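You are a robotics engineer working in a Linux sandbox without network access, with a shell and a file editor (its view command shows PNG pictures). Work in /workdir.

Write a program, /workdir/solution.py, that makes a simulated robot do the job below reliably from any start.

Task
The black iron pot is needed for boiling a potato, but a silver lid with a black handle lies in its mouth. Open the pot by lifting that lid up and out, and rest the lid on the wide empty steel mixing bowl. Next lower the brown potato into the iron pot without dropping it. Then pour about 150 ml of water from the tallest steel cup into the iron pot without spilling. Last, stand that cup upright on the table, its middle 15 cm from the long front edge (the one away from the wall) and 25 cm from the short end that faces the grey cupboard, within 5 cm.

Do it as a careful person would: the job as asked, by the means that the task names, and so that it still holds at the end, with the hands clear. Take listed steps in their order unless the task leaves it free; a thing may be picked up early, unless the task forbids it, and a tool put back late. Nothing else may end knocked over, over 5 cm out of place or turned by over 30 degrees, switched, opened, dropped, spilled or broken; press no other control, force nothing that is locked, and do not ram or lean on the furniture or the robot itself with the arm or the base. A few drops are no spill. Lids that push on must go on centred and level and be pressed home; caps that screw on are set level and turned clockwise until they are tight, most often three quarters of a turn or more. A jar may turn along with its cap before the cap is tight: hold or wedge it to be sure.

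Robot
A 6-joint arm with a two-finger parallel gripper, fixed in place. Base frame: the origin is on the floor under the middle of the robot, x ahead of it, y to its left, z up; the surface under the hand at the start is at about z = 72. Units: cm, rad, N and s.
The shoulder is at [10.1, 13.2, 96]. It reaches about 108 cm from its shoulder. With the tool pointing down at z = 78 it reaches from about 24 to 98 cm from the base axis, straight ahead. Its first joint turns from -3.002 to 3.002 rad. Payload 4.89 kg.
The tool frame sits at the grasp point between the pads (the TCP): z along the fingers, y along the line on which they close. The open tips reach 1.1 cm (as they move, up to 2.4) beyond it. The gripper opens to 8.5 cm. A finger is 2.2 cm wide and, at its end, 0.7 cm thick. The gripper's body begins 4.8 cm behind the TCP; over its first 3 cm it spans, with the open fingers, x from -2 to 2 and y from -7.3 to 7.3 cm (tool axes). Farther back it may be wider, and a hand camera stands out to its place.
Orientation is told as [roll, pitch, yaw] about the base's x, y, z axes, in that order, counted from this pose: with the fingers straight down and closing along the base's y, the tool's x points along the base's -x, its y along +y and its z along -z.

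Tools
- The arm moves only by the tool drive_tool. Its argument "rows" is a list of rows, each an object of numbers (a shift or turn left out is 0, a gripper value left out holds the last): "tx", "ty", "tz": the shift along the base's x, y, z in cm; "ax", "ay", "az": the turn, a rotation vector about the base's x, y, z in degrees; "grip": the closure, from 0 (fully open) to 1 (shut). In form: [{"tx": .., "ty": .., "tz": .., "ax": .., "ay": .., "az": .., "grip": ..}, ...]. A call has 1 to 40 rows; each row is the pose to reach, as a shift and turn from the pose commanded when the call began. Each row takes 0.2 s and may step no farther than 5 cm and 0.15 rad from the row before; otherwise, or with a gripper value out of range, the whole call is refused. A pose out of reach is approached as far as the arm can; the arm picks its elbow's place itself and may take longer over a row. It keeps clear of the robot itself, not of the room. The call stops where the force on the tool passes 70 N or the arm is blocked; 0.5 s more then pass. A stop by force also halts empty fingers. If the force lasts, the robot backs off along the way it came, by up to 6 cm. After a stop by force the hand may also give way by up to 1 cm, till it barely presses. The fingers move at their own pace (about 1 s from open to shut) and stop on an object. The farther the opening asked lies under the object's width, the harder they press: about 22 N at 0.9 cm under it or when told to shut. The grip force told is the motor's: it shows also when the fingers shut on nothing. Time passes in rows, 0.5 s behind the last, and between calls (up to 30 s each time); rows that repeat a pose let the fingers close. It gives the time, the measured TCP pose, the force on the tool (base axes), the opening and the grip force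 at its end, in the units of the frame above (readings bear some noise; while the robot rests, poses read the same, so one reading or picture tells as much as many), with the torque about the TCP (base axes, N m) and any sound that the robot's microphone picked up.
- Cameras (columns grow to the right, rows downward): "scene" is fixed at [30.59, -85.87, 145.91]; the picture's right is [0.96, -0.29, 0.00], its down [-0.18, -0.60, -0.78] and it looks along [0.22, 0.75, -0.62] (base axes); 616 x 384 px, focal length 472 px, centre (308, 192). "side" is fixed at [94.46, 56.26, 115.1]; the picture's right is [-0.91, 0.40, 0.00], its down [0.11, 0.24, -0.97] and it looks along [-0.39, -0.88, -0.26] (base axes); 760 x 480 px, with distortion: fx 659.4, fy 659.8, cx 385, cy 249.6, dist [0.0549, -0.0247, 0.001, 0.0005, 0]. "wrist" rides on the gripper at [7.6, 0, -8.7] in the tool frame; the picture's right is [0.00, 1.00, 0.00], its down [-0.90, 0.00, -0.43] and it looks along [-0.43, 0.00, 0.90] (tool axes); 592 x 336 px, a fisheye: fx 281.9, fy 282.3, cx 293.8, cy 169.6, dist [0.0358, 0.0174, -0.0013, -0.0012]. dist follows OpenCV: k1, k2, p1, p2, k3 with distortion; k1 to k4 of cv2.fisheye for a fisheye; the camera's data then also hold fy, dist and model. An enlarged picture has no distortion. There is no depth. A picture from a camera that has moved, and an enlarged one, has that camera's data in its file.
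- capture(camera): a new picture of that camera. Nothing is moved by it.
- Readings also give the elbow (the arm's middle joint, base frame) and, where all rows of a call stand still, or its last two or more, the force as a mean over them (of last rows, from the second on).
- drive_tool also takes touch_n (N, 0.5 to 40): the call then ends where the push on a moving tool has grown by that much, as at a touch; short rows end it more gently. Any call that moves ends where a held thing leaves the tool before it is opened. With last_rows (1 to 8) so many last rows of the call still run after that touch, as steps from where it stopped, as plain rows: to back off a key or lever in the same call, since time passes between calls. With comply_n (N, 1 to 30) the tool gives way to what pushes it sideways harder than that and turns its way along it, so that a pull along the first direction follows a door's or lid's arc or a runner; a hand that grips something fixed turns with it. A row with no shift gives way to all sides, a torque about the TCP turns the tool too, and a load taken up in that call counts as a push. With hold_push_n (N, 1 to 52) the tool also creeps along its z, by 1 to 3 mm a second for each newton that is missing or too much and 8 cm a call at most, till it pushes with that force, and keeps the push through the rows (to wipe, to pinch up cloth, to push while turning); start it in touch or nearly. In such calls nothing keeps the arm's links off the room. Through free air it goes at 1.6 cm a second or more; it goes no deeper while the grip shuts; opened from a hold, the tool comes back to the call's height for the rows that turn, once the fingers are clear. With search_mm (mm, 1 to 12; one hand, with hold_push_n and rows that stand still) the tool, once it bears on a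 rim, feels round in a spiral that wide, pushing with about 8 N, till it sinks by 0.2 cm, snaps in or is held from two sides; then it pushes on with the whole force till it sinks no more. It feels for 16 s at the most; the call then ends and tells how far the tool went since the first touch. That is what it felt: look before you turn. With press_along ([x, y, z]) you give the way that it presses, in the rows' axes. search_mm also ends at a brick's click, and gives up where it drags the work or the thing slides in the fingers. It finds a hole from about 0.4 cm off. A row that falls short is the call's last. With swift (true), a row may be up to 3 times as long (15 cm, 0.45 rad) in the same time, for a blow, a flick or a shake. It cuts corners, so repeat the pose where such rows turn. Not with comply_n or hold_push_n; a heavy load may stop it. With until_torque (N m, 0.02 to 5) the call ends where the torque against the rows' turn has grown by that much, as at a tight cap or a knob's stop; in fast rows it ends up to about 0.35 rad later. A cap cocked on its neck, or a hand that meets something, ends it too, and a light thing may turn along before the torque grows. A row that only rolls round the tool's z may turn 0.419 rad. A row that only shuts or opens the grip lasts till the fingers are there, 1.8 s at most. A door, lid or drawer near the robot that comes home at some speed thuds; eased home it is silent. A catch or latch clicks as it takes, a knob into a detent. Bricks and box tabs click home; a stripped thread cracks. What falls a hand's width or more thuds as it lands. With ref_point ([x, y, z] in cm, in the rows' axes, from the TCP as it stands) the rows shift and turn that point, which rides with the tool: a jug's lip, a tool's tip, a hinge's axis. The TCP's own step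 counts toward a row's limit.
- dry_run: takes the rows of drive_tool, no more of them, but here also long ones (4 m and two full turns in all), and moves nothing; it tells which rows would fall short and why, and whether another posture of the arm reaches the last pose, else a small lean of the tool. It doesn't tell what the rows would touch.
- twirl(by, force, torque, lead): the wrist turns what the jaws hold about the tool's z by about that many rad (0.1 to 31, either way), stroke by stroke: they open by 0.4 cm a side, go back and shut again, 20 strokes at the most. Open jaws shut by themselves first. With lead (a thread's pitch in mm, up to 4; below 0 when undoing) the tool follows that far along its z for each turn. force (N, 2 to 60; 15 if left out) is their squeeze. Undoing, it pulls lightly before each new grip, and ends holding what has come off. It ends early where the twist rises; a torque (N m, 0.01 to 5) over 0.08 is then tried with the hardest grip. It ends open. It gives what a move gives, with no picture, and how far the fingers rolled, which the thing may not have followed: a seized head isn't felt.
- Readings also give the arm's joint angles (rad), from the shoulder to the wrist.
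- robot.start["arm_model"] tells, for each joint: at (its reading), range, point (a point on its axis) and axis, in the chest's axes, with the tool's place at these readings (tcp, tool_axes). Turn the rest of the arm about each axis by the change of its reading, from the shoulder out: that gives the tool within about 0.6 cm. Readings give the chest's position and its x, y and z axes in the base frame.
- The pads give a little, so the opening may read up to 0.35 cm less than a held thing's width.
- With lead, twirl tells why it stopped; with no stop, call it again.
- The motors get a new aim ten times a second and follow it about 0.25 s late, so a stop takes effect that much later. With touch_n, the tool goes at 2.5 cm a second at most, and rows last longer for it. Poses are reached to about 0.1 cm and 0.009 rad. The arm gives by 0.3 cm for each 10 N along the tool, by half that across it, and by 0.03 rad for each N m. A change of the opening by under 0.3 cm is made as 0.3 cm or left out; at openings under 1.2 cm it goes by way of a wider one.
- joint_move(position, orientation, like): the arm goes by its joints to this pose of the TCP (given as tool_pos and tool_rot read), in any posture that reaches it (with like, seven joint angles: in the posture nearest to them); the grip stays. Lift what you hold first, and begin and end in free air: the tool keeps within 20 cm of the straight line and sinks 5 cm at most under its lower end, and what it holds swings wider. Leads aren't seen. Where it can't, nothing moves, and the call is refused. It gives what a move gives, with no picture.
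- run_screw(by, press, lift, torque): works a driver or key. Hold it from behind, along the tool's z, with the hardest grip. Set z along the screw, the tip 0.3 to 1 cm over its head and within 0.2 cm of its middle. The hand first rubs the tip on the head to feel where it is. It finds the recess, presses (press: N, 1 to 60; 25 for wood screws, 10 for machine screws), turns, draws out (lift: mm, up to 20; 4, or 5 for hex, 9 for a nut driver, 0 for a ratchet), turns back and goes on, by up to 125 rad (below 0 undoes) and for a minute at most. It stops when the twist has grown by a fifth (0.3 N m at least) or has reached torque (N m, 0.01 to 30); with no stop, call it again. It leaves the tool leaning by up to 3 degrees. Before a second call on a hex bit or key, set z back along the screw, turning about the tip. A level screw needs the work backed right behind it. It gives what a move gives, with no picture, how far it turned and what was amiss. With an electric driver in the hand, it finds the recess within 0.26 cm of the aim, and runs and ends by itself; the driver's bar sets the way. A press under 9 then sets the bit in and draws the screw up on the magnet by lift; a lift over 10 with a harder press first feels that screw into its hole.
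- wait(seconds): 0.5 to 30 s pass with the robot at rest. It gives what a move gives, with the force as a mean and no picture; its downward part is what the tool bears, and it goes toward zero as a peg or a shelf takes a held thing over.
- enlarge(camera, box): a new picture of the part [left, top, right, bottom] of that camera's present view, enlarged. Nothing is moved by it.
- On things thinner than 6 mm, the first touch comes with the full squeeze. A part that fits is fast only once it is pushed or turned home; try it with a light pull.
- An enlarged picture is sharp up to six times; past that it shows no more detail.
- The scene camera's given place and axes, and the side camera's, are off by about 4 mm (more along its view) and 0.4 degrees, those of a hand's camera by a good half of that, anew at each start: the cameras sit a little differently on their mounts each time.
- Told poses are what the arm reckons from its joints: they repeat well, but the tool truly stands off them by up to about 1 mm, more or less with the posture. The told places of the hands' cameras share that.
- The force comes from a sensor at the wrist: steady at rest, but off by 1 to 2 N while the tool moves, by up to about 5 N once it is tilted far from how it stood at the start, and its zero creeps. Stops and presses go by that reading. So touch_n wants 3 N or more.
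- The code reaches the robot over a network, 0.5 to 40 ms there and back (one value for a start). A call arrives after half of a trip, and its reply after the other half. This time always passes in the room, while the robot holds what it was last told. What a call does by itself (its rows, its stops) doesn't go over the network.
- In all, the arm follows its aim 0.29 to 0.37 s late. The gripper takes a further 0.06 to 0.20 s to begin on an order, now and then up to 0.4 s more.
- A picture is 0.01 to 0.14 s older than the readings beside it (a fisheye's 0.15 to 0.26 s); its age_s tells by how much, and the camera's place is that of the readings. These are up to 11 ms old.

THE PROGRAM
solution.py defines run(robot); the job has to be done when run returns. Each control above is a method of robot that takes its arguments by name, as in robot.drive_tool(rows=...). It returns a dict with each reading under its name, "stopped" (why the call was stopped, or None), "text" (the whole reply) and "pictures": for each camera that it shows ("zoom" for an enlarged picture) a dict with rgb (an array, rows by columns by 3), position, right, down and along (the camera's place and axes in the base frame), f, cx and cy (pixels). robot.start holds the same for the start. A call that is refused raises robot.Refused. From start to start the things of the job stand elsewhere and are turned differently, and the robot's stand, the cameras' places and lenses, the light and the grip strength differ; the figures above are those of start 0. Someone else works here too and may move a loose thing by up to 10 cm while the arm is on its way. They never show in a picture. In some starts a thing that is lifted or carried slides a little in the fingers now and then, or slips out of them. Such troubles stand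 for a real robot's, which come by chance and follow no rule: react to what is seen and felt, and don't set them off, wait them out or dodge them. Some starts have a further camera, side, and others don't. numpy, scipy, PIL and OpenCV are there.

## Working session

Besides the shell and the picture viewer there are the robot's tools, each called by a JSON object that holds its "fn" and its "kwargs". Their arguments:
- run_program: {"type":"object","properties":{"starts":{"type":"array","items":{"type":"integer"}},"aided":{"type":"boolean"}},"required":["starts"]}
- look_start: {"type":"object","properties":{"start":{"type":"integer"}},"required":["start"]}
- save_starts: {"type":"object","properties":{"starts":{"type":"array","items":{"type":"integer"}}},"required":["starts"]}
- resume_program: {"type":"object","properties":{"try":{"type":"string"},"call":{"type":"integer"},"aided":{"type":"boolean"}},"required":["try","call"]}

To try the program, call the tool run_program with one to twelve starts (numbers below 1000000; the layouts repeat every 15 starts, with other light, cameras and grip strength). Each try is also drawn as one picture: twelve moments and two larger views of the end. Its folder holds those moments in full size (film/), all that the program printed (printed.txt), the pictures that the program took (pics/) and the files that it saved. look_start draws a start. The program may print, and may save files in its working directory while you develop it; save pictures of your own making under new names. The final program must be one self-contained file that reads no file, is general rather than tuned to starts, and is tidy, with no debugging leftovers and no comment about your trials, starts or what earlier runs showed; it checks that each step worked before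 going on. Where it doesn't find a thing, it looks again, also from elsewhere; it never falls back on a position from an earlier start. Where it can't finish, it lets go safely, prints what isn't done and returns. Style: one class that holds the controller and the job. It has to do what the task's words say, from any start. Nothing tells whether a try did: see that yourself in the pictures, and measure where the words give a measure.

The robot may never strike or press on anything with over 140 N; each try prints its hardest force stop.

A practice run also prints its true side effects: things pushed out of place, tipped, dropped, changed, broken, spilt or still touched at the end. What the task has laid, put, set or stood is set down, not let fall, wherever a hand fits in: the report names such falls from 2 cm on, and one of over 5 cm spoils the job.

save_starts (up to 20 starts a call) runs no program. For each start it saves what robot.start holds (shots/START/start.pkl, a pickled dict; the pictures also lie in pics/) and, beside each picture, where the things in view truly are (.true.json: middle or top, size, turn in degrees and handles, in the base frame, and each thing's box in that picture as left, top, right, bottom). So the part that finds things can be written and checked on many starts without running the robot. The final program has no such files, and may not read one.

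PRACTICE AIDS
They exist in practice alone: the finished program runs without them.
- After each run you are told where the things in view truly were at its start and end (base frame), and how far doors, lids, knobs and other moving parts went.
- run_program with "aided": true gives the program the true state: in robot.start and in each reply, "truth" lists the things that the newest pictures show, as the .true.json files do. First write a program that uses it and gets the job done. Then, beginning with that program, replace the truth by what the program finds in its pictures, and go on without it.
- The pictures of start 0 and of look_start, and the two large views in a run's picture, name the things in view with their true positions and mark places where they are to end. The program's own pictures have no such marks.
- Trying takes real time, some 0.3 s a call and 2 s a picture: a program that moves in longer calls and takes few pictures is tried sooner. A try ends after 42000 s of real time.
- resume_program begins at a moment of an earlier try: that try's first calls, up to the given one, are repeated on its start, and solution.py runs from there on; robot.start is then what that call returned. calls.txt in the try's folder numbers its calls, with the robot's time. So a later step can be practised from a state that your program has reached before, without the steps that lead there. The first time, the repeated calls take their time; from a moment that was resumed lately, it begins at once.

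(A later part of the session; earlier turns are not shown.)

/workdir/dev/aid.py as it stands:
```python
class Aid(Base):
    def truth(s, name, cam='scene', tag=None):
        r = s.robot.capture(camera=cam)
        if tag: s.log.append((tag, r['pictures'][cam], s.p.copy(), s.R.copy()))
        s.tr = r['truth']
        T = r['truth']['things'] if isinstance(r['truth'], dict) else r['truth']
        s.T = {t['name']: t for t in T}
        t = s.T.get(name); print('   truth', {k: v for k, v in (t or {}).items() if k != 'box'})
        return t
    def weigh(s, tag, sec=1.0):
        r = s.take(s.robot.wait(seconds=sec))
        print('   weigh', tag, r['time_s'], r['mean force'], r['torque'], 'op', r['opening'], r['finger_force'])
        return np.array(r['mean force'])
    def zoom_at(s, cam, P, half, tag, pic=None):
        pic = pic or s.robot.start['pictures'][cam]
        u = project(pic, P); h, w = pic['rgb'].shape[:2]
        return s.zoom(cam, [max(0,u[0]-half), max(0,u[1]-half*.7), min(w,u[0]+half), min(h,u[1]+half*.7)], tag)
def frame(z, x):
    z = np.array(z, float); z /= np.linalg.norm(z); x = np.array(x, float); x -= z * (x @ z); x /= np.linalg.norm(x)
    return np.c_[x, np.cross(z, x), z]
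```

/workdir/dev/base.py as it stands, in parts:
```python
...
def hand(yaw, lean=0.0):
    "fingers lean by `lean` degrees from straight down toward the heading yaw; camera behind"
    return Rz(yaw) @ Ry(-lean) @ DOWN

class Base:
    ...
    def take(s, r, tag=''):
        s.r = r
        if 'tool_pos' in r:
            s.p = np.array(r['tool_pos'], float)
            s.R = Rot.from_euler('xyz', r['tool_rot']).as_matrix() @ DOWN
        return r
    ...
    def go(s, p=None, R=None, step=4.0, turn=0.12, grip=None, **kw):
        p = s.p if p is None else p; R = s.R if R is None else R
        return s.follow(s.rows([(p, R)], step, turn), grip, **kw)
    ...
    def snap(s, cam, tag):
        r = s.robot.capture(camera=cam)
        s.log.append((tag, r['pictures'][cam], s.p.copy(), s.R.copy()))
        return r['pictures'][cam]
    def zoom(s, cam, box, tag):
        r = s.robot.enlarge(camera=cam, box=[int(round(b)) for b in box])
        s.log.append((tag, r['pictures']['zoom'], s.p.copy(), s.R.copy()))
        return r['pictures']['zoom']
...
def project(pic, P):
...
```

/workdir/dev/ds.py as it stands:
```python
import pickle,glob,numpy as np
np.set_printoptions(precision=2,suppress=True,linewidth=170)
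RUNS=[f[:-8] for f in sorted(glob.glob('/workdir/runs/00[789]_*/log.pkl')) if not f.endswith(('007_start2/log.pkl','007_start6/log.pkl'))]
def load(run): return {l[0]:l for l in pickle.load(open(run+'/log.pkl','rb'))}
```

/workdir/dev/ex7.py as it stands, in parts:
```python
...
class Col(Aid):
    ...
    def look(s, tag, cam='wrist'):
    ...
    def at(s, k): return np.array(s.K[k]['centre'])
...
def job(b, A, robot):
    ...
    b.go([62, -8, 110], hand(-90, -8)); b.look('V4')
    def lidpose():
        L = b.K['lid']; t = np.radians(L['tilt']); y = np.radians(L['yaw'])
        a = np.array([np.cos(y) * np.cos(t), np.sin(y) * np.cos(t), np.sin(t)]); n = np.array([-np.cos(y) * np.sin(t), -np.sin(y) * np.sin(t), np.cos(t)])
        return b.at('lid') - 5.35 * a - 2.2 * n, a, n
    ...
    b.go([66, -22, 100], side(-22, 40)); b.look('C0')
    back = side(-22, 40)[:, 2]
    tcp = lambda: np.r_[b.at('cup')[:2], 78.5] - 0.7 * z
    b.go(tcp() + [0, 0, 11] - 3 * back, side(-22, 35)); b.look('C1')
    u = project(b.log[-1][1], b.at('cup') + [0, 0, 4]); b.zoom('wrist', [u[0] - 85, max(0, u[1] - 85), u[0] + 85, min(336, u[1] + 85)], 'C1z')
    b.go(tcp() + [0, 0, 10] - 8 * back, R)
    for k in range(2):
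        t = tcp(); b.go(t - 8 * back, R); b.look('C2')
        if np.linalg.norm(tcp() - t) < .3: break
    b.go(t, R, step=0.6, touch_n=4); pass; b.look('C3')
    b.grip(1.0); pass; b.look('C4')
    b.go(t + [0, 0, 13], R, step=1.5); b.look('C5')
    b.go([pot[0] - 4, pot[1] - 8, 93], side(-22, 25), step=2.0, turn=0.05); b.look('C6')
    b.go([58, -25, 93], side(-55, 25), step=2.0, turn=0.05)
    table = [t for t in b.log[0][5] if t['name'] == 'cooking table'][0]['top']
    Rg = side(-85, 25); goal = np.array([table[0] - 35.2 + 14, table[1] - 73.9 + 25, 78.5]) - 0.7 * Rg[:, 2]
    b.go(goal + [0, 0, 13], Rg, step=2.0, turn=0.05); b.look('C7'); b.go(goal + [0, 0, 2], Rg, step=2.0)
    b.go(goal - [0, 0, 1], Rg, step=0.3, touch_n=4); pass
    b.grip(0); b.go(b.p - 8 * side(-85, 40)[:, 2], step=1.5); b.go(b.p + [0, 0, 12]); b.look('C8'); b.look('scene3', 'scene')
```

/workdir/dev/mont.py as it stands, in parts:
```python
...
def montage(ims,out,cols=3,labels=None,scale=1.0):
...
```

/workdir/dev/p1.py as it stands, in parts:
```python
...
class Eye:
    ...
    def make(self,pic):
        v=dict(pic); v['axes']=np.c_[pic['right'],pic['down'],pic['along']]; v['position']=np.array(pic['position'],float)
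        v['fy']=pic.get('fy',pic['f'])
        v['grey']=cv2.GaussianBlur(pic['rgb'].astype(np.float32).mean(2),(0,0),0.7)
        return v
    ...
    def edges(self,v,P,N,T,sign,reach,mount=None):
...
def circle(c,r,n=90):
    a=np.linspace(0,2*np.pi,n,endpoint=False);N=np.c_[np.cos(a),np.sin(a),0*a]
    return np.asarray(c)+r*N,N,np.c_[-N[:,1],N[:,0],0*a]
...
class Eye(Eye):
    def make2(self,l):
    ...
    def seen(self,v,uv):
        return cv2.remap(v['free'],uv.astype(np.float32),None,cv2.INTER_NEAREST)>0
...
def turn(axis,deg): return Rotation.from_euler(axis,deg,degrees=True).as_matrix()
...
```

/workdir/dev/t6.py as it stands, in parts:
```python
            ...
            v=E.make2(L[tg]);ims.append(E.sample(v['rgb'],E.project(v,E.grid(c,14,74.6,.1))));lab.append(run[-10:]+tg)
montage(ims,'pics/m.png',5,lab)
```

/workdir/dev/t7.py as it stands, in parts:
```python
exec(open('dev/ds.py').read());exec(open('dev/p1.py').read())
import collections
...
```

```bash
cd /workdir && python3 - <<'EOF'
s=open('dev/ex7.py').read()
s=s.replace("        r = s.robot.capture(camera=cam)\n        for t in r['truth']:","        if tag in ('V2','L1'): s.snap(cam, tag + 'early')\n        s.take(s.robot.wait(seconds=0.5))\n        r = s.robot.capture(camera=cam)\n        for t in r['truth']:")
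s=s.replace("    def lidpose():","""    def zoomed(tag, P, rad):
        pic = b.log[-1][1]; u = project(pic, P); h = rad * pic['f'] / np.linalg.norm(np.array(P) - pic['position'])
        b.zoom('wrist', [max(0, u[0] - h), max(0, u[1] - h), min(592, u[0] + h), min(336, u[1] + h)], tag + 'z')
    B = np.r_[b.at('bowl')[:2], 78.2]
    for tag, yaw, ht in (('K0', 80, 44), ('K1', 80, 27), ('K2', -10, 27), ('K3', -100, 27)):
        R = hand(yaw, -25.5); b.go(B + [0, 0, ht] - R @ [7.6, 0, -8.7], R); b.look(tag); zoomed(tag, B, 8.6)
    def lidpose():""")
s=s.replace("b.look('C4')","b.look('C4'); zoomed('C4', b.at('cup') + [0, 0, 5.6], 5)")
s=s.replace("        if np.linalg.norm(tcp() - t) < .3: break","        zoomed('C2', b.at('cup') + [0, 0, 5.6], 5.5)\n        if np.linalg.norm(tcp() - t) < .3: break")
open('dev/ex8.py','w').write(s)
EOF
cat dev/base.py dev/aid.py dev/ex8.py > solution.py; python3 -c "import ast;ast.parse(open('solution.py').read())"
```

```text
(no output)
```

{"fn": "run_program", "kwargs": {"starts": [0,2,6,8,10,12,13,14], "aided": true}}

```text
start 0: the program ran to its end; ended at 159 s after 131 calls; force stops 0; side effects: none; picture: runs/010_start0/film.png
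truly, at the start (base frame, cm): small cooker lid middle [65.8, -11.1, 80.4], turned -90.0 degrees; steel mixing bowl middle [63.4, -29.7, 75.1], turned -2.0 degrees; potato middle [41.7, -38.3, 74.6], turned 91.0 degrees; black iron pot middle [65.8, -6.5, 76.4], turned -90.0 degrees; steel water cup middle [86.0, -31.0, 77.6], turned -90.0 degrees; cooking table top [58.5, 13.4, 72.0], turned -90.0 degrees; soya chunk middle [61.3, 9.1, 72.9], turned -148.0 degrees; open soya chunk packet middle [63.5, 10.4, 73.4]; soya chunk middle [63.9, 9.6, 72.8], turned 108.0 degrees; soya chunk middle [59.7, 9.9, 72.7], turned -88.0 degrees; soya chunk middle [65.7, 9.8, 72.9], turned 11.0 degrees; soya chunk middle [61.9, 11.8, 72.8], turned -171.0 degrees; soya chunk middle [63.9, 11.7, 72.7], turned 52.0 degrees; blue jar lid middle [64.8, 26.1, 83.8], turned -90.0 degrees; soya chunk middle [68.8, 10.5, 73.0], turned -77.0 degrees; soya chunk middle [67.1, 11.5, 72.8], turned -47.0 degrees
truly, at the end (base frame, cm): small cooker lid middle [60.1, -33.9, 80.4], turned -128.0 degrees; steel mixing bowl middle [63.4, -29.7, 75.1], turned -2.0 degrees; potato middle [65.8, -6.5, 75.0], turned 90.0 degrees; black iron pot middle [65.8, -6.5, 76.4], turned -90.0 degrees; steel water cup middle [37.3, -35.5, 77.6], turned -153.0 degrees; steel teaspoon middle [62.8, -49.4, 72.2], turned -165.0 degrees; scrubbing brush middle [61.0, -56.0, 73.7], turned -10.0 degrees
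truly, parts that move: power key slides from 0 (shut) to 2 (open) mm: -0 at the start, -0 to -0 on the way, -0 at the end; lighter plunger slides from 0 (shut) to 12 (open) mm: -0 at the start, -0 to -0 on the way, -0 at the end; black gas knob turns from 0 (shut) to 160 (open) degrees: 0 at the start, 0 to 0 on the way, 0 at the end; socket switch turns from -10 (shut) to 10 (open) degrees: 10 at the start, 10 to 10 on the way, 10 at the end

start 2: the program ran to its end; ended at 164 s after 131 calls; force stops 0; side effects: none; picture: runs/010_start2/film.png
truly, at the start (base frame, cm): small cooker lid middle [65.8, -16.1, 80.4], turned -90.0 degrees; steel mixing bowl middle [59.0, -40.2, 75.1], turned 88.0 degrees; potato middle [42.8, -35.1, 74.6], turned -58.0 degrees; black iron pot middle [65.8, -11.5, 76.4], turned -90.0 degrees; steel water cup middle [86.0, -36.0, 77.6], turned -90.0 degrees; cooking table top [58.5, 8.4, 72.0], turned -90.0 degrees
truly, at the end (base frame, cm): small cooker lid middle [55.7, -44.5, 80.4], turned -128.0 degrees; steel mixing bowl middle [59.0, -40.2, 75.1], turned 88.0 degrees; potato middle [65.8, -11.6, 75.0], turned -90.0 degrees; black iron pot middle [65.8, -11.5, 76.4], turned -90.0 degrees; steel water cup middle [37.3, -40.6, 77.6], turned -154.0 degrees; steel teaspoon middle [62.8, -54.4, 72.2], turned -165.0 degrees; scrubbing brush middle [61.0, -61.0, 73.7], turned -10.0 degrees
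truly, parts that move: lighter plunger slides from 0 (shut) to 12 (open) mm: -0 at the start, -0 to -0 on the way, -0 at the end; black gas knob turns from 0 (shut) to 160 (open) degrees: 0 at the start, 0 to 0 on the way, 0 at the end; socket switch turns from -10 (shut) to 10 (open) degrees: 10 at the start, 10 to 10 on the way, 10 at the end

start 6: the program ran to its end; ended at 159 s after 131 calls; force stops 0; side effects: none; picture: runs/010_start6/film.png
truly, at the start (base frame, cm): small cooker lid middle [60.8, -6.1, 80.4], turned -90.0 degrees; steel mixing bowl middle [49.7, -30.4, 75.1], turned 159.0 degrees; potato middle [28.1, -28.0, 74.6], turned -49.0 degrees; black iron pot middle [60.8, -1.5, 76.4], turned -90.0 degrees; steel water cup middle [81.0, -26.0, 77.6], turned -90.0 degrees; cooking table top [53.5, 18.4, 72.0], turned -90.0 degrees
truly, at the end (base frame, cm): small cooker lid middle [46.3, -34.7, 80.4], turned -128.0 degrees; steel mixing bowl middle [49.7, -30.4, 75.1], turned 159.0 degrees; potato middle [60.8, -1.6, 75.0], turned -90.0 degrees; black iron pot middle [60.8, -1.5, 76.4], turned -90.0 degrees; steel water cup middle [32.2, -30.7, 77.6], turned -154.0 degrees; steel teaspoon middle [57.8, -44.4, 72.2], turned -165.0 degrees; scrubbing brush middle [56.0, -51.0, 73.7], turned -10.0 degrees
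truly, parts that move: lighter plunger slides from 0 (shut) to 12 (open) mm: -0 at the start, -0 to -0 on the way, -0 at the end; socket switch turns from -10 (shut) to 10 (open) degrees: 10 at the start, 10 to 10 on the way, 10 at the end

start 8: the program ran to its end; ended at 163 s after 131 calls; force stops 0; side effects: none; picture: runs/010_start8/film.png
truly, at the start (base frame, cm): small cooker lid middle [70.8, -6.1, 80.4], turned -90.0 degrees; steel mixing bowl middle [60.7, -24.0, 75.1], turned 7.0 degrees; potato middle [36.2, 3.8, 74.6], turned 63.0 degrees; black iron pot middle [70.8, -1.5, 76.4], turned -90.0 degrees; steel water cup middle [89.2, -27.3, 77.6], turned 5.0 degrees; cooking table top [63.5, 18.4, 72.0], turned -90.0 degrees
truly, at the end (base frame, cm): small cooker lid middle [57.4, -28.3, 80.4], turned -128.0 degrees; steel mixing bowl middle [60.7, -24.0, 75.1], turned 7.0 degrees; potato middle [70.7, -1.5, 75.0], turned 90.0 degrees; black iron pot middle [70.8, -1.5, 76.4], turned -90.0 degrees; steel water cup middle [42.3, -30.5, 77.6], turned -58.0 degrees; cooking table top [63.5, 18.4, 72.0], turned -90.0 degrees; steel teaspoon middle [67.8, -44.4, 72.2], turned -165.0 degrees; scrubbing brush middle [66.0, -51.0, 73.7], turned -10.0 degrees
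truly, parts that move: lighter plunger slides from 0 (shut) to 12 (open) mm: -0 at the start, -0 to -0 on the way, -0 at the end; socket switch turns from -10 (shut) to 10 (open) degrees: 10 at the start, 10 to 10 on the way, 10 at the end

start 10: the program ran to its end; ended at 161 s after 131 calls; force stops 0; side effects: none; picture: runs/010_start10/film.png
truly, at the start (base frame, cm): small cooker lid middle [70.8, -11.1, 80.4], turned -90.0 degrees; steel mixing bowl middle [68.0, -37.0, 75.1], turned -90.0 degrees; potato middle [54.1, -23.2, 74.6], turned -96.0 degrees; black iron pot middle [70.8, -6.5, 76.4], turned -90.0 degrees; steel water cup middle [94.2, -31.8, 77.6], turned 160.0 degrees; cooking table top [63.5, 13.4, 72.0], turned -90.0 degrees
truly, at the end (base frame, cm): small cooker lid middle [64.7, -41.3, 80.4], turned -128.0 degrees; steel mixing bowl middle [68.0, -37.0, 75.1], turned -90.0 degrees; potato middle [70.9, -6.5, 75.0], turned -89.0 degrees; black iron pot middle [70.8, -6.5, 76.4], turned -90.0 degrees; steel water cup middle [42.3, -35.6, 77.6], turned 97.0 degrees; steel teaspoon middle [67.8, -49.4, 72.2], turned -165.0 degrees; scrubbing brush middle [66.0, -56.0, 73.7], turned -10.0 degrees
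truly, parts that move: lighter plunger slides from 0 (shut) to 12 (open) mm: -0 at the start, -0 to -0 on the way, -0 at the end; socket switch turns from -10 (shut) to 10 (open) degrees: 10 at the start, 10 to 10 on the way, 10 at the end

start 12: the program ran to its end; ended at 160 s after 131 calls; force stops 0; side effects: none; picture: runs/010_start12/film.png
truly, at the start (base frame, cm): small cooker lid middle [65.8, -6.1, 80.4], turned -90.0 degrees; steel mixing bowl middle [56.4, -31.5, 75.1], turned 93.0 degrees; potato middle [31.7, -11.7, 74.6], turned -150.0 degrees; black iron pot middle [65.8, -1.5, 76.4], turned -90.0 degrees; steel water cup middle [86.0, -26.0, 77.6], turned -90.0 degrees; cooking table top [58.5, 18.4, 72.0], turned -90.0 degrees; soya chunk middle [61.3, 14.1, 72.9], turned -148.0 degrees; open soya chunk packet middle [63.5, 15.4, 73.4]; blue jar lid middle [64.8, 31.1, 83.8], turned -90.0 degrees; soya chunk middle [63.9, 14.6, 72.8], turned 108.0 degrees; soya chunk middle [65.7, 14.8, 72.9], turned 11.0 degrees; soya chunk middle [61.9, 16.8, 72.8], turned -171.0 degrees; soya chunk middle [63.9, 16.7, 72.7], turned 52.0 degrees; soya chunk middle [68.8, 15.5, 73.0], turned -77.0 degrees; soya chunk middle [67.1, 16.5, 72.8], turned -47.0 degrees; power key middle [74.4, 35.3, 89.8], slid to -0.0 (shut 0.0, open 0.2)
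truly, at the end (base frame, cm): small cooker lid middle [53.0, -35.7, 80.4], turned -128.0 degrees; steel mixing bowl middle [56.4, -31.5, 75.1], turned 93.0 degrees; potato middle [65.8, -1.5, 75.0], turned 91.0 degrees; black iron pot middle [65.8, -1.5, 76.4], turned -90.0 degrees; steel water cup middle [37.2, -30.5, 77.6], turned -153.0 degrees; steel teaspoon middle [62.8, -44.4, 72.2], turned -165.0 degrees; scrubbing brush middle [61.0, -51.0, 73.7], turned -10.0 degrees
truly, parts that move: power key slides from 0 (shut) to 2 (open) mm: -0 at the start, -0 to -0 on the way, -0 at the end; lighter plunger slides from 0 (shut) to 12 (open) mm: -0 at the start, -0 to -0 on the way, -0 at the end; black gas knob turns from 0 (shut) to 160 (open) degrees: 0 at the start, 0 to 0 on the way, 0 at the end; socket switch turns from -10 (shut) to 10 (open) degrees: 10 at the start, 10 to 10 on the way, 10 at the end

start 13: the program crashed; ended at 114 s after 93 calls; force stops 0; side effects: none; picture: runs/010_start13/film.png
truly, at the start (base frame, cm): small cooker lid middle [65.8, -11.1, 80.4], turned -90.0 degrees; steel mixing bowl middle [59.2, -34.0, 75.1], turned -92.0 degrees; potato middle [31.6, -32.4, 74.6], turned -71.0 degrees; black iron pot middle [65.8, -6.5, 76.4], turned -90.0 degrees; steel water cup middle [86.0, -31.0, 77.6], turned -90.0 degrees; cooking table top [58.5, 13.4, 72.0], turned -90.0 degrees; blue jar lid middle [64.8, 26.1, 83.8], turned -90.0 degrees; power key middle [74.4, 30.3, 89.8], slid to -0.0 (shut 0.0, open 0.2); plus key middle [75.3, 34.3, 90.0], slid to -0.0 (shut 0.0, open 0.2); turmeric jar middle [64.8, 26.1, 78.1], turned -90.0 degrees; soya chunk middle [61.9, 11.8, 72.8], turned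 -171.0 degrees; eggshell half middle [57.9, 30.9, 73.2], turned -150.0 degrees; open soya chunk packet middle [63.5, 10.4, 73.4]; soya chunk middle [61.3, 9.0, 72.9], turned -148.0 degrees; black gas knob middle [71.1, 35.8, 79.5], turned to 0.0 degrees (shut 0.0, open 160.0); soya chunk middle [63.9, 11.7, 72.7], turned 52.0 degrees
truly, at the end (base frame, cm): small cooker lid middle [55.9, -38.2, 80.4], turned -128.0 degrees; steel mixing bowl middle [59.2, -34.0, 75.1], turned -92.0 degrees; potato middle [65.8, -6.5, 75.0], turned -89.0 degrees; black iron pot middle [65.8, -6.5, 76.4], turned -90.0 degrees; steel water cup middle [86.0, -31.0, 77.6], turned -90.0 degrees; cooking table top [58.5, 13.4, 72.0], turned -90.0 degrees
truly, parts that move: power key slides from 0 (shut) to 2 (open) mm: -0 at the start, -0 to -0 on the way, -0 at the end; plus key slides from 0 (shut) to 2 (open) mm: -0 at the start, -0 to -0 on the way, -0 at the end; black gas knob turns from 0 (shut) to 160 (open) degrees: 0 at the start, 0 to 0 on the way, 0 at the end; socket switch turns from -10 (shut) to 10 (open) degrees: 10 at the start, 10 to 10 on the way, 10 at the end; lighter plunger slides from 0 (shut) to 12 (open) mm: -0 at the start, -0 to -0 on the way, -0 at the end
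Traceback (most recent call last):
  File "solution.py", line 160, in run
    try: job(b, A, robot)
         ~~~^^^^^^^^^^^^^
  File "solution.py", line 215, in job
    r = b.take(robot.joint_move(position=p.tolist(), orientation=rpy(R), like=A.seven(q)))
               ~~~~~~~~~~~~~~~~^^^^^^^^^^^^^^^^^^^^^^^^^^^^^^^^^^^^^^^^^^^^^^^^^^^^^^^^^^
Refused: it found no way there; nothing moved

start 14: the program ran to its end; ended at 162 s after 131 calls; force stops 0; side effects: none; picture: runs/010_start14/film.png
truly, at the start (base frame, cm): small cooker lid middle [65.8, -6.1, 80.4], turned -90.0 degrees; steel mixing bowl middle [58.8, -30.6, 75.1], turned 73.0 degrees; potato middle [45.5, 4.5, 74.6], turned -169.0 degrees; black iron pot middle [65.8, -1.5, 76.4], turned -90.0 degrees; steel water cup middle [86.0, -26.0, 77.6], turned -90.0 degrees; cooking table top [58.5, 18.4, 72.0], turned -90.0 degrees; blue jar lid middle [64.8, 31.1, 83.8], turned -90.0 degrees; power key middle [74.4, 35.3, 89.8], slid to -0.0 (shut 0.0, open 0.2); plus key middle [75.3, 39.3, 90.0], slid to -0.0 (shut 0.0, open 0.2); open soya chunk packet middle [63.5, 15.4, 73.4]; soya chunk middle [61.3, 14.0, 72.9], turned -148.0 degrees; soya chunk middle [61.9, 16.8, 72.8], turned -171.0 degrees; soya chunk middle [63.9, 14.6, 72.8], turned 108.0 degrees; turmeric jar middle [64.8, 31.1, 78.1], turned -90.0 degrees; soya chunk middle [63.9, 16.7, 72.7], turned 52.0 degrees; soya chunk middle [65.7, 14.8, 72.9], turned 11.0 degrees
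truly, at the end (base frame, cm): small cooker lid middle [55.4, -34.9, 80.4], turned -128.0 degrees; steel mixing bowl middle [58.8, -30.6, 75.1], turned 73.0 degrees; potato middle [65.8, -1.5, 75.0], turned 90.0 degrees; black iron pot middle [65.8, -1.5, 76.4], turned -90.0 degrees; steel water cup middle [37.3, -30.6, 77.6], turned -154.0 degrees; steel teaspoon middle [62.8, -44.4, 72.2], turned -165.0 degrees; scrubbing brush middle [61.0, -51.0, 73.7], turned -10.0 degrees
truly, parts that move: power key slides from 0 (shut) to 2 (open) mm: -0 at the start, -0 to -0 on the way, -0 at the end; plus key slides from 0 (shut) to 2 (open) mm: -0 at the start, -0 to -0 on the way, -0 at the end; socket switch turns from -10 (shut) to 10 (open) degrees: 10 at the start, 10 to 10 on the way, 10 at the end; lighter plunger slides from 0 (shut) to 12 (open) mm: -0 at the start, -0 to -0 on the way, -0 at the end
```

```bash
cd /workdir && cat > dev/t8.py <<'EOF'
exec(open('dev/ds.py').read());exec(open('dev/p1.py').read())
RUNS=sorted(glob.glob('runs/010_*'))
import sys;sys.path.insert(0,'dev');from mont import montage
L=load(RUNS[0]);print(list(L))
for run in RUNS:
    L=load(run)
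    o=[]
    for t in ('V2','L1'):
        a,b=[L[k][1]['rgb'][20:200,150:450].astype(np.float32).mean(2) for k in (t,t+'early')]
        o.append((np.round(cv2.phaseCorrelate(a,b)[0],2),np.subtract(L[t][1]['position'],L[t+'early'][1]['position'])))
    print(run,o,L['V2'][1]['age_s'])
L=load(RUNS[0]);print({k:v for k,v in L['K1z'][1].items() if k!='rgb'},L['K1z'][1]['rgb'].shape)
montage([(255*(L[t][1]['rgb']/255.)**.7).astype(np.uint8) for t in ('K1z','K3z','C2z','C4z')],'pics/m.png',4)
EOF
python3 dev/t8.py
```

```text
['scene0', 'V1', 'V2early', 'V2', 'V3', 'V4', 'K0', 'K0z', 'K1', 'K1z', 'K2', 'K2z', 'K3', 'K3z', 'L0', 'L1early', 'L1', 'L2', 'L3', 'L4', 'L5', 'L6', 'L7', 'L8', 'L9', 'P0', 'P1', 'P2', 'P3', 'P4', 'P5', 'P6', 'C0', 'C1', 'C1z', 'C2', 'C2z', 'C3', 'C4', 'C4z', 'C5', 'C6', 'C7', 'C8', 'scene3']
runs/010_start0 [(array([0.14, 0.65]), array([-0.01,  0.  , -0.02])), (array([0.86, 0.04]), array([0.  , 0.01, 0.  ]))] 0.246
runs/010_start10 [(array([-0.05,  0.09]), array([-0.03, -0.02,  0.  ])), (array([ 0.32, -0.3 ]), array([-0.02,  0.02,  0.01]))] 0.167
runs/010_start12 [(array([0.03, 0.39]), array([-0.07, -0.01,  0.  ])), (array([0.33, 0.59]), array([-0.02,  0.05, -0.02]))] 0.186
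runs/010_start13 [(array([0.98, 0.48]), array([-0.05, -0.03,  0.01])), (array([1.41, 0.84]), array([-0.04,  0.  ,  0.  ]))] 0.238
runs/010_start14 [(array([0.1 , 1.94]), array([-0.1 , -0.01,  0.03])), (array([ 0.5 , -0.33]), array([-0.02,  0.01, -0.01]))] 0.197
runs/010_start2 [(array([0.01, 3.08]), array([ 0.  , -0.12, -0.04])), (array([-0.24, -0.22]), array([-0.01,  0.02, -0.01]))] 0.256
runs/010_start6 [(array([1.17, 1.7 ]), array([-0.07, -0.04, -0.01])), (array([0.34, 0.86]), array([-0.02,  0.01,  0.03]))] 0.237
runs/010_start8 [(array([0.99, 1.87]), array([-0.12, -0.05,  0.02])), (array([-0.11, -0.07]), array([-0.03,  0.02,  0.  ]))] 0.168
{'position': array([ 63.36, -29.84, 105.18]), 'right': array([-0.98,  0.17, -0.  ]), 'down': array([0.17, 0.98, 0.01]), 'along': array([ 0.  ,  0.01, -1.  ]), 'f': 870.6, 'cx': 295.0, 'cy': 298.0, 'age_s': 0.227} (592, 592, 3)
```

View /workdir/pics/m.png

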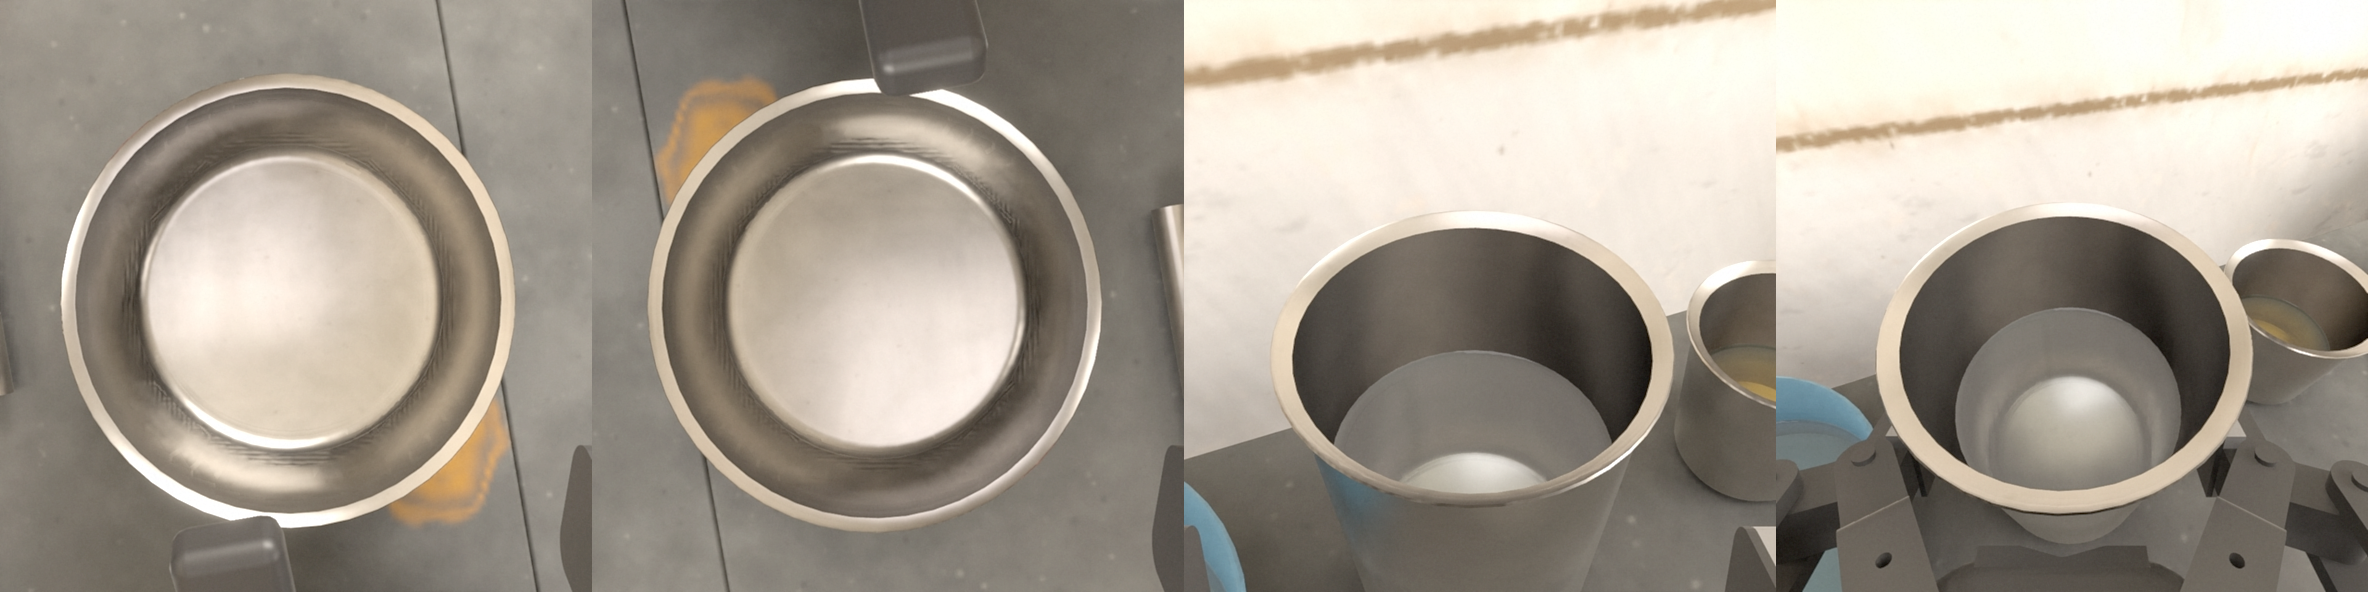

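```bash
cd /workdir && cat >> dev/p1.py <<'EOF'
class Eye(Eye):
    def make3(self,l):
        v=self.make(l[1]);v['R']=l[3];m=self.mount;self.mount=np.zeros(6)
        w=self.make2(l);self.mount=m;w['R']=l[3];return w
    def camera(self,v,mount=None):
        m=self.mount if mount is None else mount;R=v.get('R',np.eye(3))
        return v['position']+R@m[:3], Rotation.from_rotvec(R@m[3:]).as_matrix()@v['axes']
    def inside(self,v,uv): return self.seen(v,uv[None])[0]
EOF
cat > dev/t9.py <<'EOF'
exec(open('dev/ds.py').read());exec(open('dev/p1.py').read())
np.set_printoptions(precision=3)
RUNS=sorted(glob.glob('runs/010_*'))
use=[(t,'bowl') for t in 'K0z K1z K2z K3z K1 K3 V1 V3 L0 L1'.split()]+[(t,'cup') for t in 'V3 C1z C2z C1 C2 C3'.split()]
g=np.array([7.22,78.2,6.78,77.9,4.25,83.2,3.8,82.9]);E=Eye();D=[]
for run in RUNS:
    L=load(run);K={k:np.array(L['V4'][4][k]['centre'][:2]) for k in ('bowl','cup')}
    D.append(({t:E.make3(L[t]) for t,_ in use if t in L},K))
X=np.zeros((len(D),10))
def ring(g,x,K,o,k):
    i=(0 if o=='bowl' else 4)+2*k;return circle([*(K[o]+(x[6:8] if o=='bowl' else x[8:10])),g[i+1]],g[i],72)
SIG=np.r_[[.3]*3,[.005]*3,[.04]*4]
for reach in (.9,.6,.4,.25,.15,.12):
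    O=[]
    for (V,K),x in zip(D,X):
        obs=[]
        for t,o in use:
            if t not in V: continue
            for k in (0,1):
                if o=='cup' and k==0 and reach>.3: continue
                P,N,T=ring(g,x,K,o,k);sg=1 if k else (-1 if o=='bowl' else 0)
                uv,n,s,ok=E.edges(V[t],P,N,T,np.full(len(P),sg),reach,x[:6]);obs.append((t,o,k,uv,n,s,ok))
        O.append(obs)
    def res1(g,x,i,sel=None):
        V,K=D[i];return np.concatenate([(((E.project(V[t],ring(g,x,K,o,k)[0],x[:6])-uv)*n).sum(1)/s)[ok] for t,o,k,uv,n,s,ok in O[i]])
    for it in range(3):
        H=np.zeros((8+X.size,)*2);b=np.zeros(8+X.size)
        for i,x in enumerate(X):
            r=res1(g,x,i);p=np.r_[g,x];J=np.array([(res1(*np.split(p+1e-4*e,[8]),i)-r)/1e-4 for e in np.eye(18)]).T
            w=1/(1+(r/max(.03,reach/6))**2)/.03**2/20;idx=np.r_[0:8,8+10*i:18+10*i]
            H[np.ix_(idx,idx)]+=J.T@(J*w[:,None]);b[idx]+=J.T@(r*w)
        pr=np.r_[np.full(8,1e-3 if reach<.3 else 1e6),np.tile(1/SIG**2,len(X))];d=np.linalg.solve(H+np.diag(pr),-b-pr*np.r_[np.zeros(8),X.ravel()])
        g=g+d[:8];X=X+d[8:].reshape(X.shape)
    print(reach,g)
for i,x in enumerate(X):
    print(RUNS[i][-8:],x[:3],np.degrees(x[3:6]),x[6:],np.median(abs(res1(g,x,i))).round(3))
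out={}
for i,x in enumerate(X):
    V,K=D[i]
    for t0,o0 in use:
        ob=[a for a in O[i] if a[0]==t0 and a[1]==o0]
        if not ob: continue
        f=lambda d:np.concatenate([(((E.project(V[t],ring(g,x,K,o,k)[0]+d,x[:6])-uv)*n).sum(1)/s)[ok] for t,o,k,uv,n,s,ok in ob])
        out.setdefault(t0+o0,[]).append(least_squares(f,np.zeros(3),loss="cauchy",f_scale=.03).x)
for k,a in out.items(): print(k,np.mean(a,0),np.std(a,0))
pickle.dump({r:x[:6] for r,x in zip(RUNS,X)},open('dev/mounts.pkl','wb'))
EOF
time python3 dev/t9.py
```

```text
0.9 [ 7.218 78.197  6.796 77.903  4.25  83.2    3.805 82.9  ]
0.6 [ 7.22  78.195  6.806 77.904  4.25  83.2    3.81  82.9  ]
0.4 [ 7.221 78.194  6.812 77.905  4.25  83.2    3.814 82.9  ]
0.25 [ 7.251 78.08   6.844 77.825  4.276 83.029  3.85  82.822]
0.15 [ 7.258 78.051  6.853 77.807  4.281 83.013  3.855 82.814]
0.12 [ 7.262 78.039  6.858 77.797  4.282 83.01   3.857 82.814]
0_start0 [ 0.648  0.156 -0.512] [-0.261 -0.355 -0.267] [-0.108 -0.03  -0.093 -0.032] 0.026
_start10 [ 0.212  0.106 -0.235] [-0.119  0.014  0.055] [ 0.011  0.021 -0.001 -0.038] 0.026
_start12 [ 0.026  0.001 -0.065] [ 0.047  0.019 -0.021] [-0.109  0.035 -0.054  0.033] 0.024
_start13 [-0.171 -0.298  0.033] [-0.131 -0.153  0.173] [-0.032  0.022 -0.031  0.019] 0.028
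_start14 [-0.047  0.039 -0.111] [-0.075  0.009  0.023] [-0.006 -0.045  0.029 -0.033] 0.022
0_start2 [ 0.072 -0.122 -0.215] [-0.101 -0.065 -0.095] [ 0.025 -0.069  0.058 -0.038] 0.022
0_start6 [ 0.02 -0.05 -0.09] [ 0.034 -0.342  0.229] [-0.004  0.     0.003 -0.01 ] 0.023
0_start8 [-0.07  -0.25  -0.137] [-0.196 -0.003  0.24 ] [-0.007 -0.004  0.016 -0.004] 0.022
K0zbowl [-0.042  0.024  0.053] [0.027 0.023 0.016]
K1zbowl [-0.007  0.006  0.013] [0.006 0.011 0.013]
K2zbowl [0.038 0.002 0.017] [0.011 0.007 0.016]
K3zbowl [ 0.024 -0.039  0.012] [0.008 0.007 0.018]
K1bowl [ 0.023 -0.027  0.01 ] [0.004 0.008 0.011]
K3bowl [-0.013  0.028  0.009] [0.007 0.007 0.014]
V1bowl [-0.109 -0.035  0.089] [0.053 0.034 0.117]
V3bowl [-0.023  0.028 -0.044] [0.016 0.019 0.024]
L0bowl [ 0.019 -0.087 -0.092] [0.022 0.066 0.054]
L1bowl [-0.054 -0.065 -0.089] [0.02  0.033 0.037]
V3cup [ 0.011  0.012 -0.081] [0.153 0.023 0.164]
C1zcup [-0.018 -0.011  0.01 ] [0.008 0.008 0.014]
C2zcup [-0.016 -0.004 -0.002] [0.014 0.012 0.023]
C1cup [0.017 0.015 0.017] [0.007 0.006 0.014]
C2cup [ 0.026  0.001 -0.006] [0.011 0.01  0.018]
C3cup [0.016 0.003 0.003] [0.022 0.013 0.014]
real	0m9.068s
user	0m8.741s
sys	0m0.244s
```

```bash
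cd /workdir && sed -i "s/        v\['fy'\]=pic.get('fy',pic\['f'\])/        v['fy']=pic.get('fy',pic['f']);v['cx']-=.5;v['cy']-=.5/" dev/p1.py && sed -i 's/^g=np.array(\[7.22.*\]);E=Eye/g=np.array([7.26,78.05,6.86,77.8,4.28,83.01,3.857,82.81]);E=Eye/; s/for reach in (.9,.6,.4,.25,.15,.12)/for reach in (.9,.6,.4,.25,.15,.12,.12)/' dev/t9.py && python3 dev/t9.py | tail -25
cat > dev/t10.py <<'EOF'
exec(open('dev/ds.py').read());exec(open('dev/p1.py').read())
import sys;sys.path.insert(0,'dev');from mont import montage
M=pickle.load(open('dev/mounts.pkl','rb'));run='runs/010_start2';L=load(run);E=Eye();E.mount=M[run]
ims=[]
for t in ('V4','L0','L2','L3','L6','L9'):
    v=E.make3(L[t]);k=L[t][4]['lid'];R=turn('z',k['yaw'])@turn('y',-k['tilt']);c=np.array(k['centre'])-R@[5.35,0,2.2]
    im=cv2.resize((255*(v['rgb']/255.)**.6).astype(np.uint8),None,fx=2.2,fy=2.2,interpolation=cv2.INTER_CUBIC)
    P=[circle([0,0,0.1],8.8,60)[0]]+[[[a,b,2.0] for a in np.arange(8.5,19.6,1) for b in (-1.3,1.3)]]
    for u in E.project(v,np.concatenate(P)@R.T+c): cv2.circle(im,tuple(((u+.5)*2.2-.5).round().astype(int)),2,(255,0,0),-1)
    if t in('V4','L0','L2'):
        for u in E.project(v,circle([*L[t][4]['pot']['centre'][:2],80.7],10.9,60)[0]): cv2.circle(im,tuple(((u+.5)*2.2-.5).round().astype(int)),2,(0,255,0),-1)
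    ims.append(im[:,300:1000] if t!='L0' else im[:,300:1000])
montage(ims,'pics/m.png',3)
EOF
python3 dev/t10.py
```

```text
0.12 [ 7.264 78.075  6.861 77.844  4.289 83.031  3.861 82.833]
0_start0 [ 0.663  0.214 -0.553] [-0.088 -0.281 -0.221] [-0.107 -0.037 -0.116 -0.047] 0.02
_start10 [ 0.232  0.109 -0.269] [-0.074  0.074  0.103] [ 0.016  0.016 -0.012 -0.034] 0.02
_start12 [ 0.05   0.025 -0.103] [0.151 0.065 0.013] [-0.105  0.028 -0.07   0.029] 0.016
_start13 [-0.153 -0.288 -0.01 ] [-0.051 -0.099  0.197] [-0.024  0.013 -0.025  0.012] 0.016
_start14 [-0.015  0.043 -0.147] [0.011 0.044 0.009] [-0.    -0.057  0.02  -0.033] 0.016
0_start2 [ 0.109 -0.116 -0.246] [-0.018 -0.039 -0.092] [ 0.036 -0.082  0.056 -0.038] 0.017
0_start6 [ 0.053 -0.037 -0.119] [ 0.138 -0.306  0.221] [ 0.006 -0.012 -0.002 -0.014] 0.016
0_start8 [-0.029 -0.242 -0.165] [-0.104  0.015  0.226] [ 0.001 -0.013  0.014 -0.008] 0.016
K0zbowl [-0.014 -0.001  0.041] [0.017 0.018 0.016]
K1zbowl [-0.001 -0.003  0.005] [0.006 0.013 0.013]
K2zbowl [ 0.014 -0.002  0.008] [0.008 0.008 0.016]
K3zbowl [ 0.005 -0.012  0.003] [0.006 0.005 0.018]
K1bowl [ 0.007 -0.003  0.005] [0.004 0.008 0.01 ]
K3bowl [-0.006  0.018  0.001] [0.005 0.005 0.012]
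V1bowl [-0.069 -0.008  0.049] [0.056 0.031 0.108]
V3bowl [-0.016  0.015 -0.05 ] [0.018 0.018 0.027]
L0bowl [ 0.02  -0.091 -0.1  ] [0.027 0.063 0.052]
L1bowl [-0.037 -0.066 -0.072] [0.018 0.031 0.032]
V3cup [ 0.036  0.004 -0.08 ] [0.147 0.017 0.147]
C1zcup [-0.005 -0.005  0.003] [0.006 0.008 0.016]
C2zcup [-0.01   0.003  0.007] [0.013 0.012 0.023]
C1cup [0.002 0.008 0.006] [0.005 0.005 0.013]
C2cup [ 0.018 -0.005 -0.013] [0.011 0.012 0.021]
C3cup [ 0.003 -0.002  0.006] [0.021 0.013 0.017]
```

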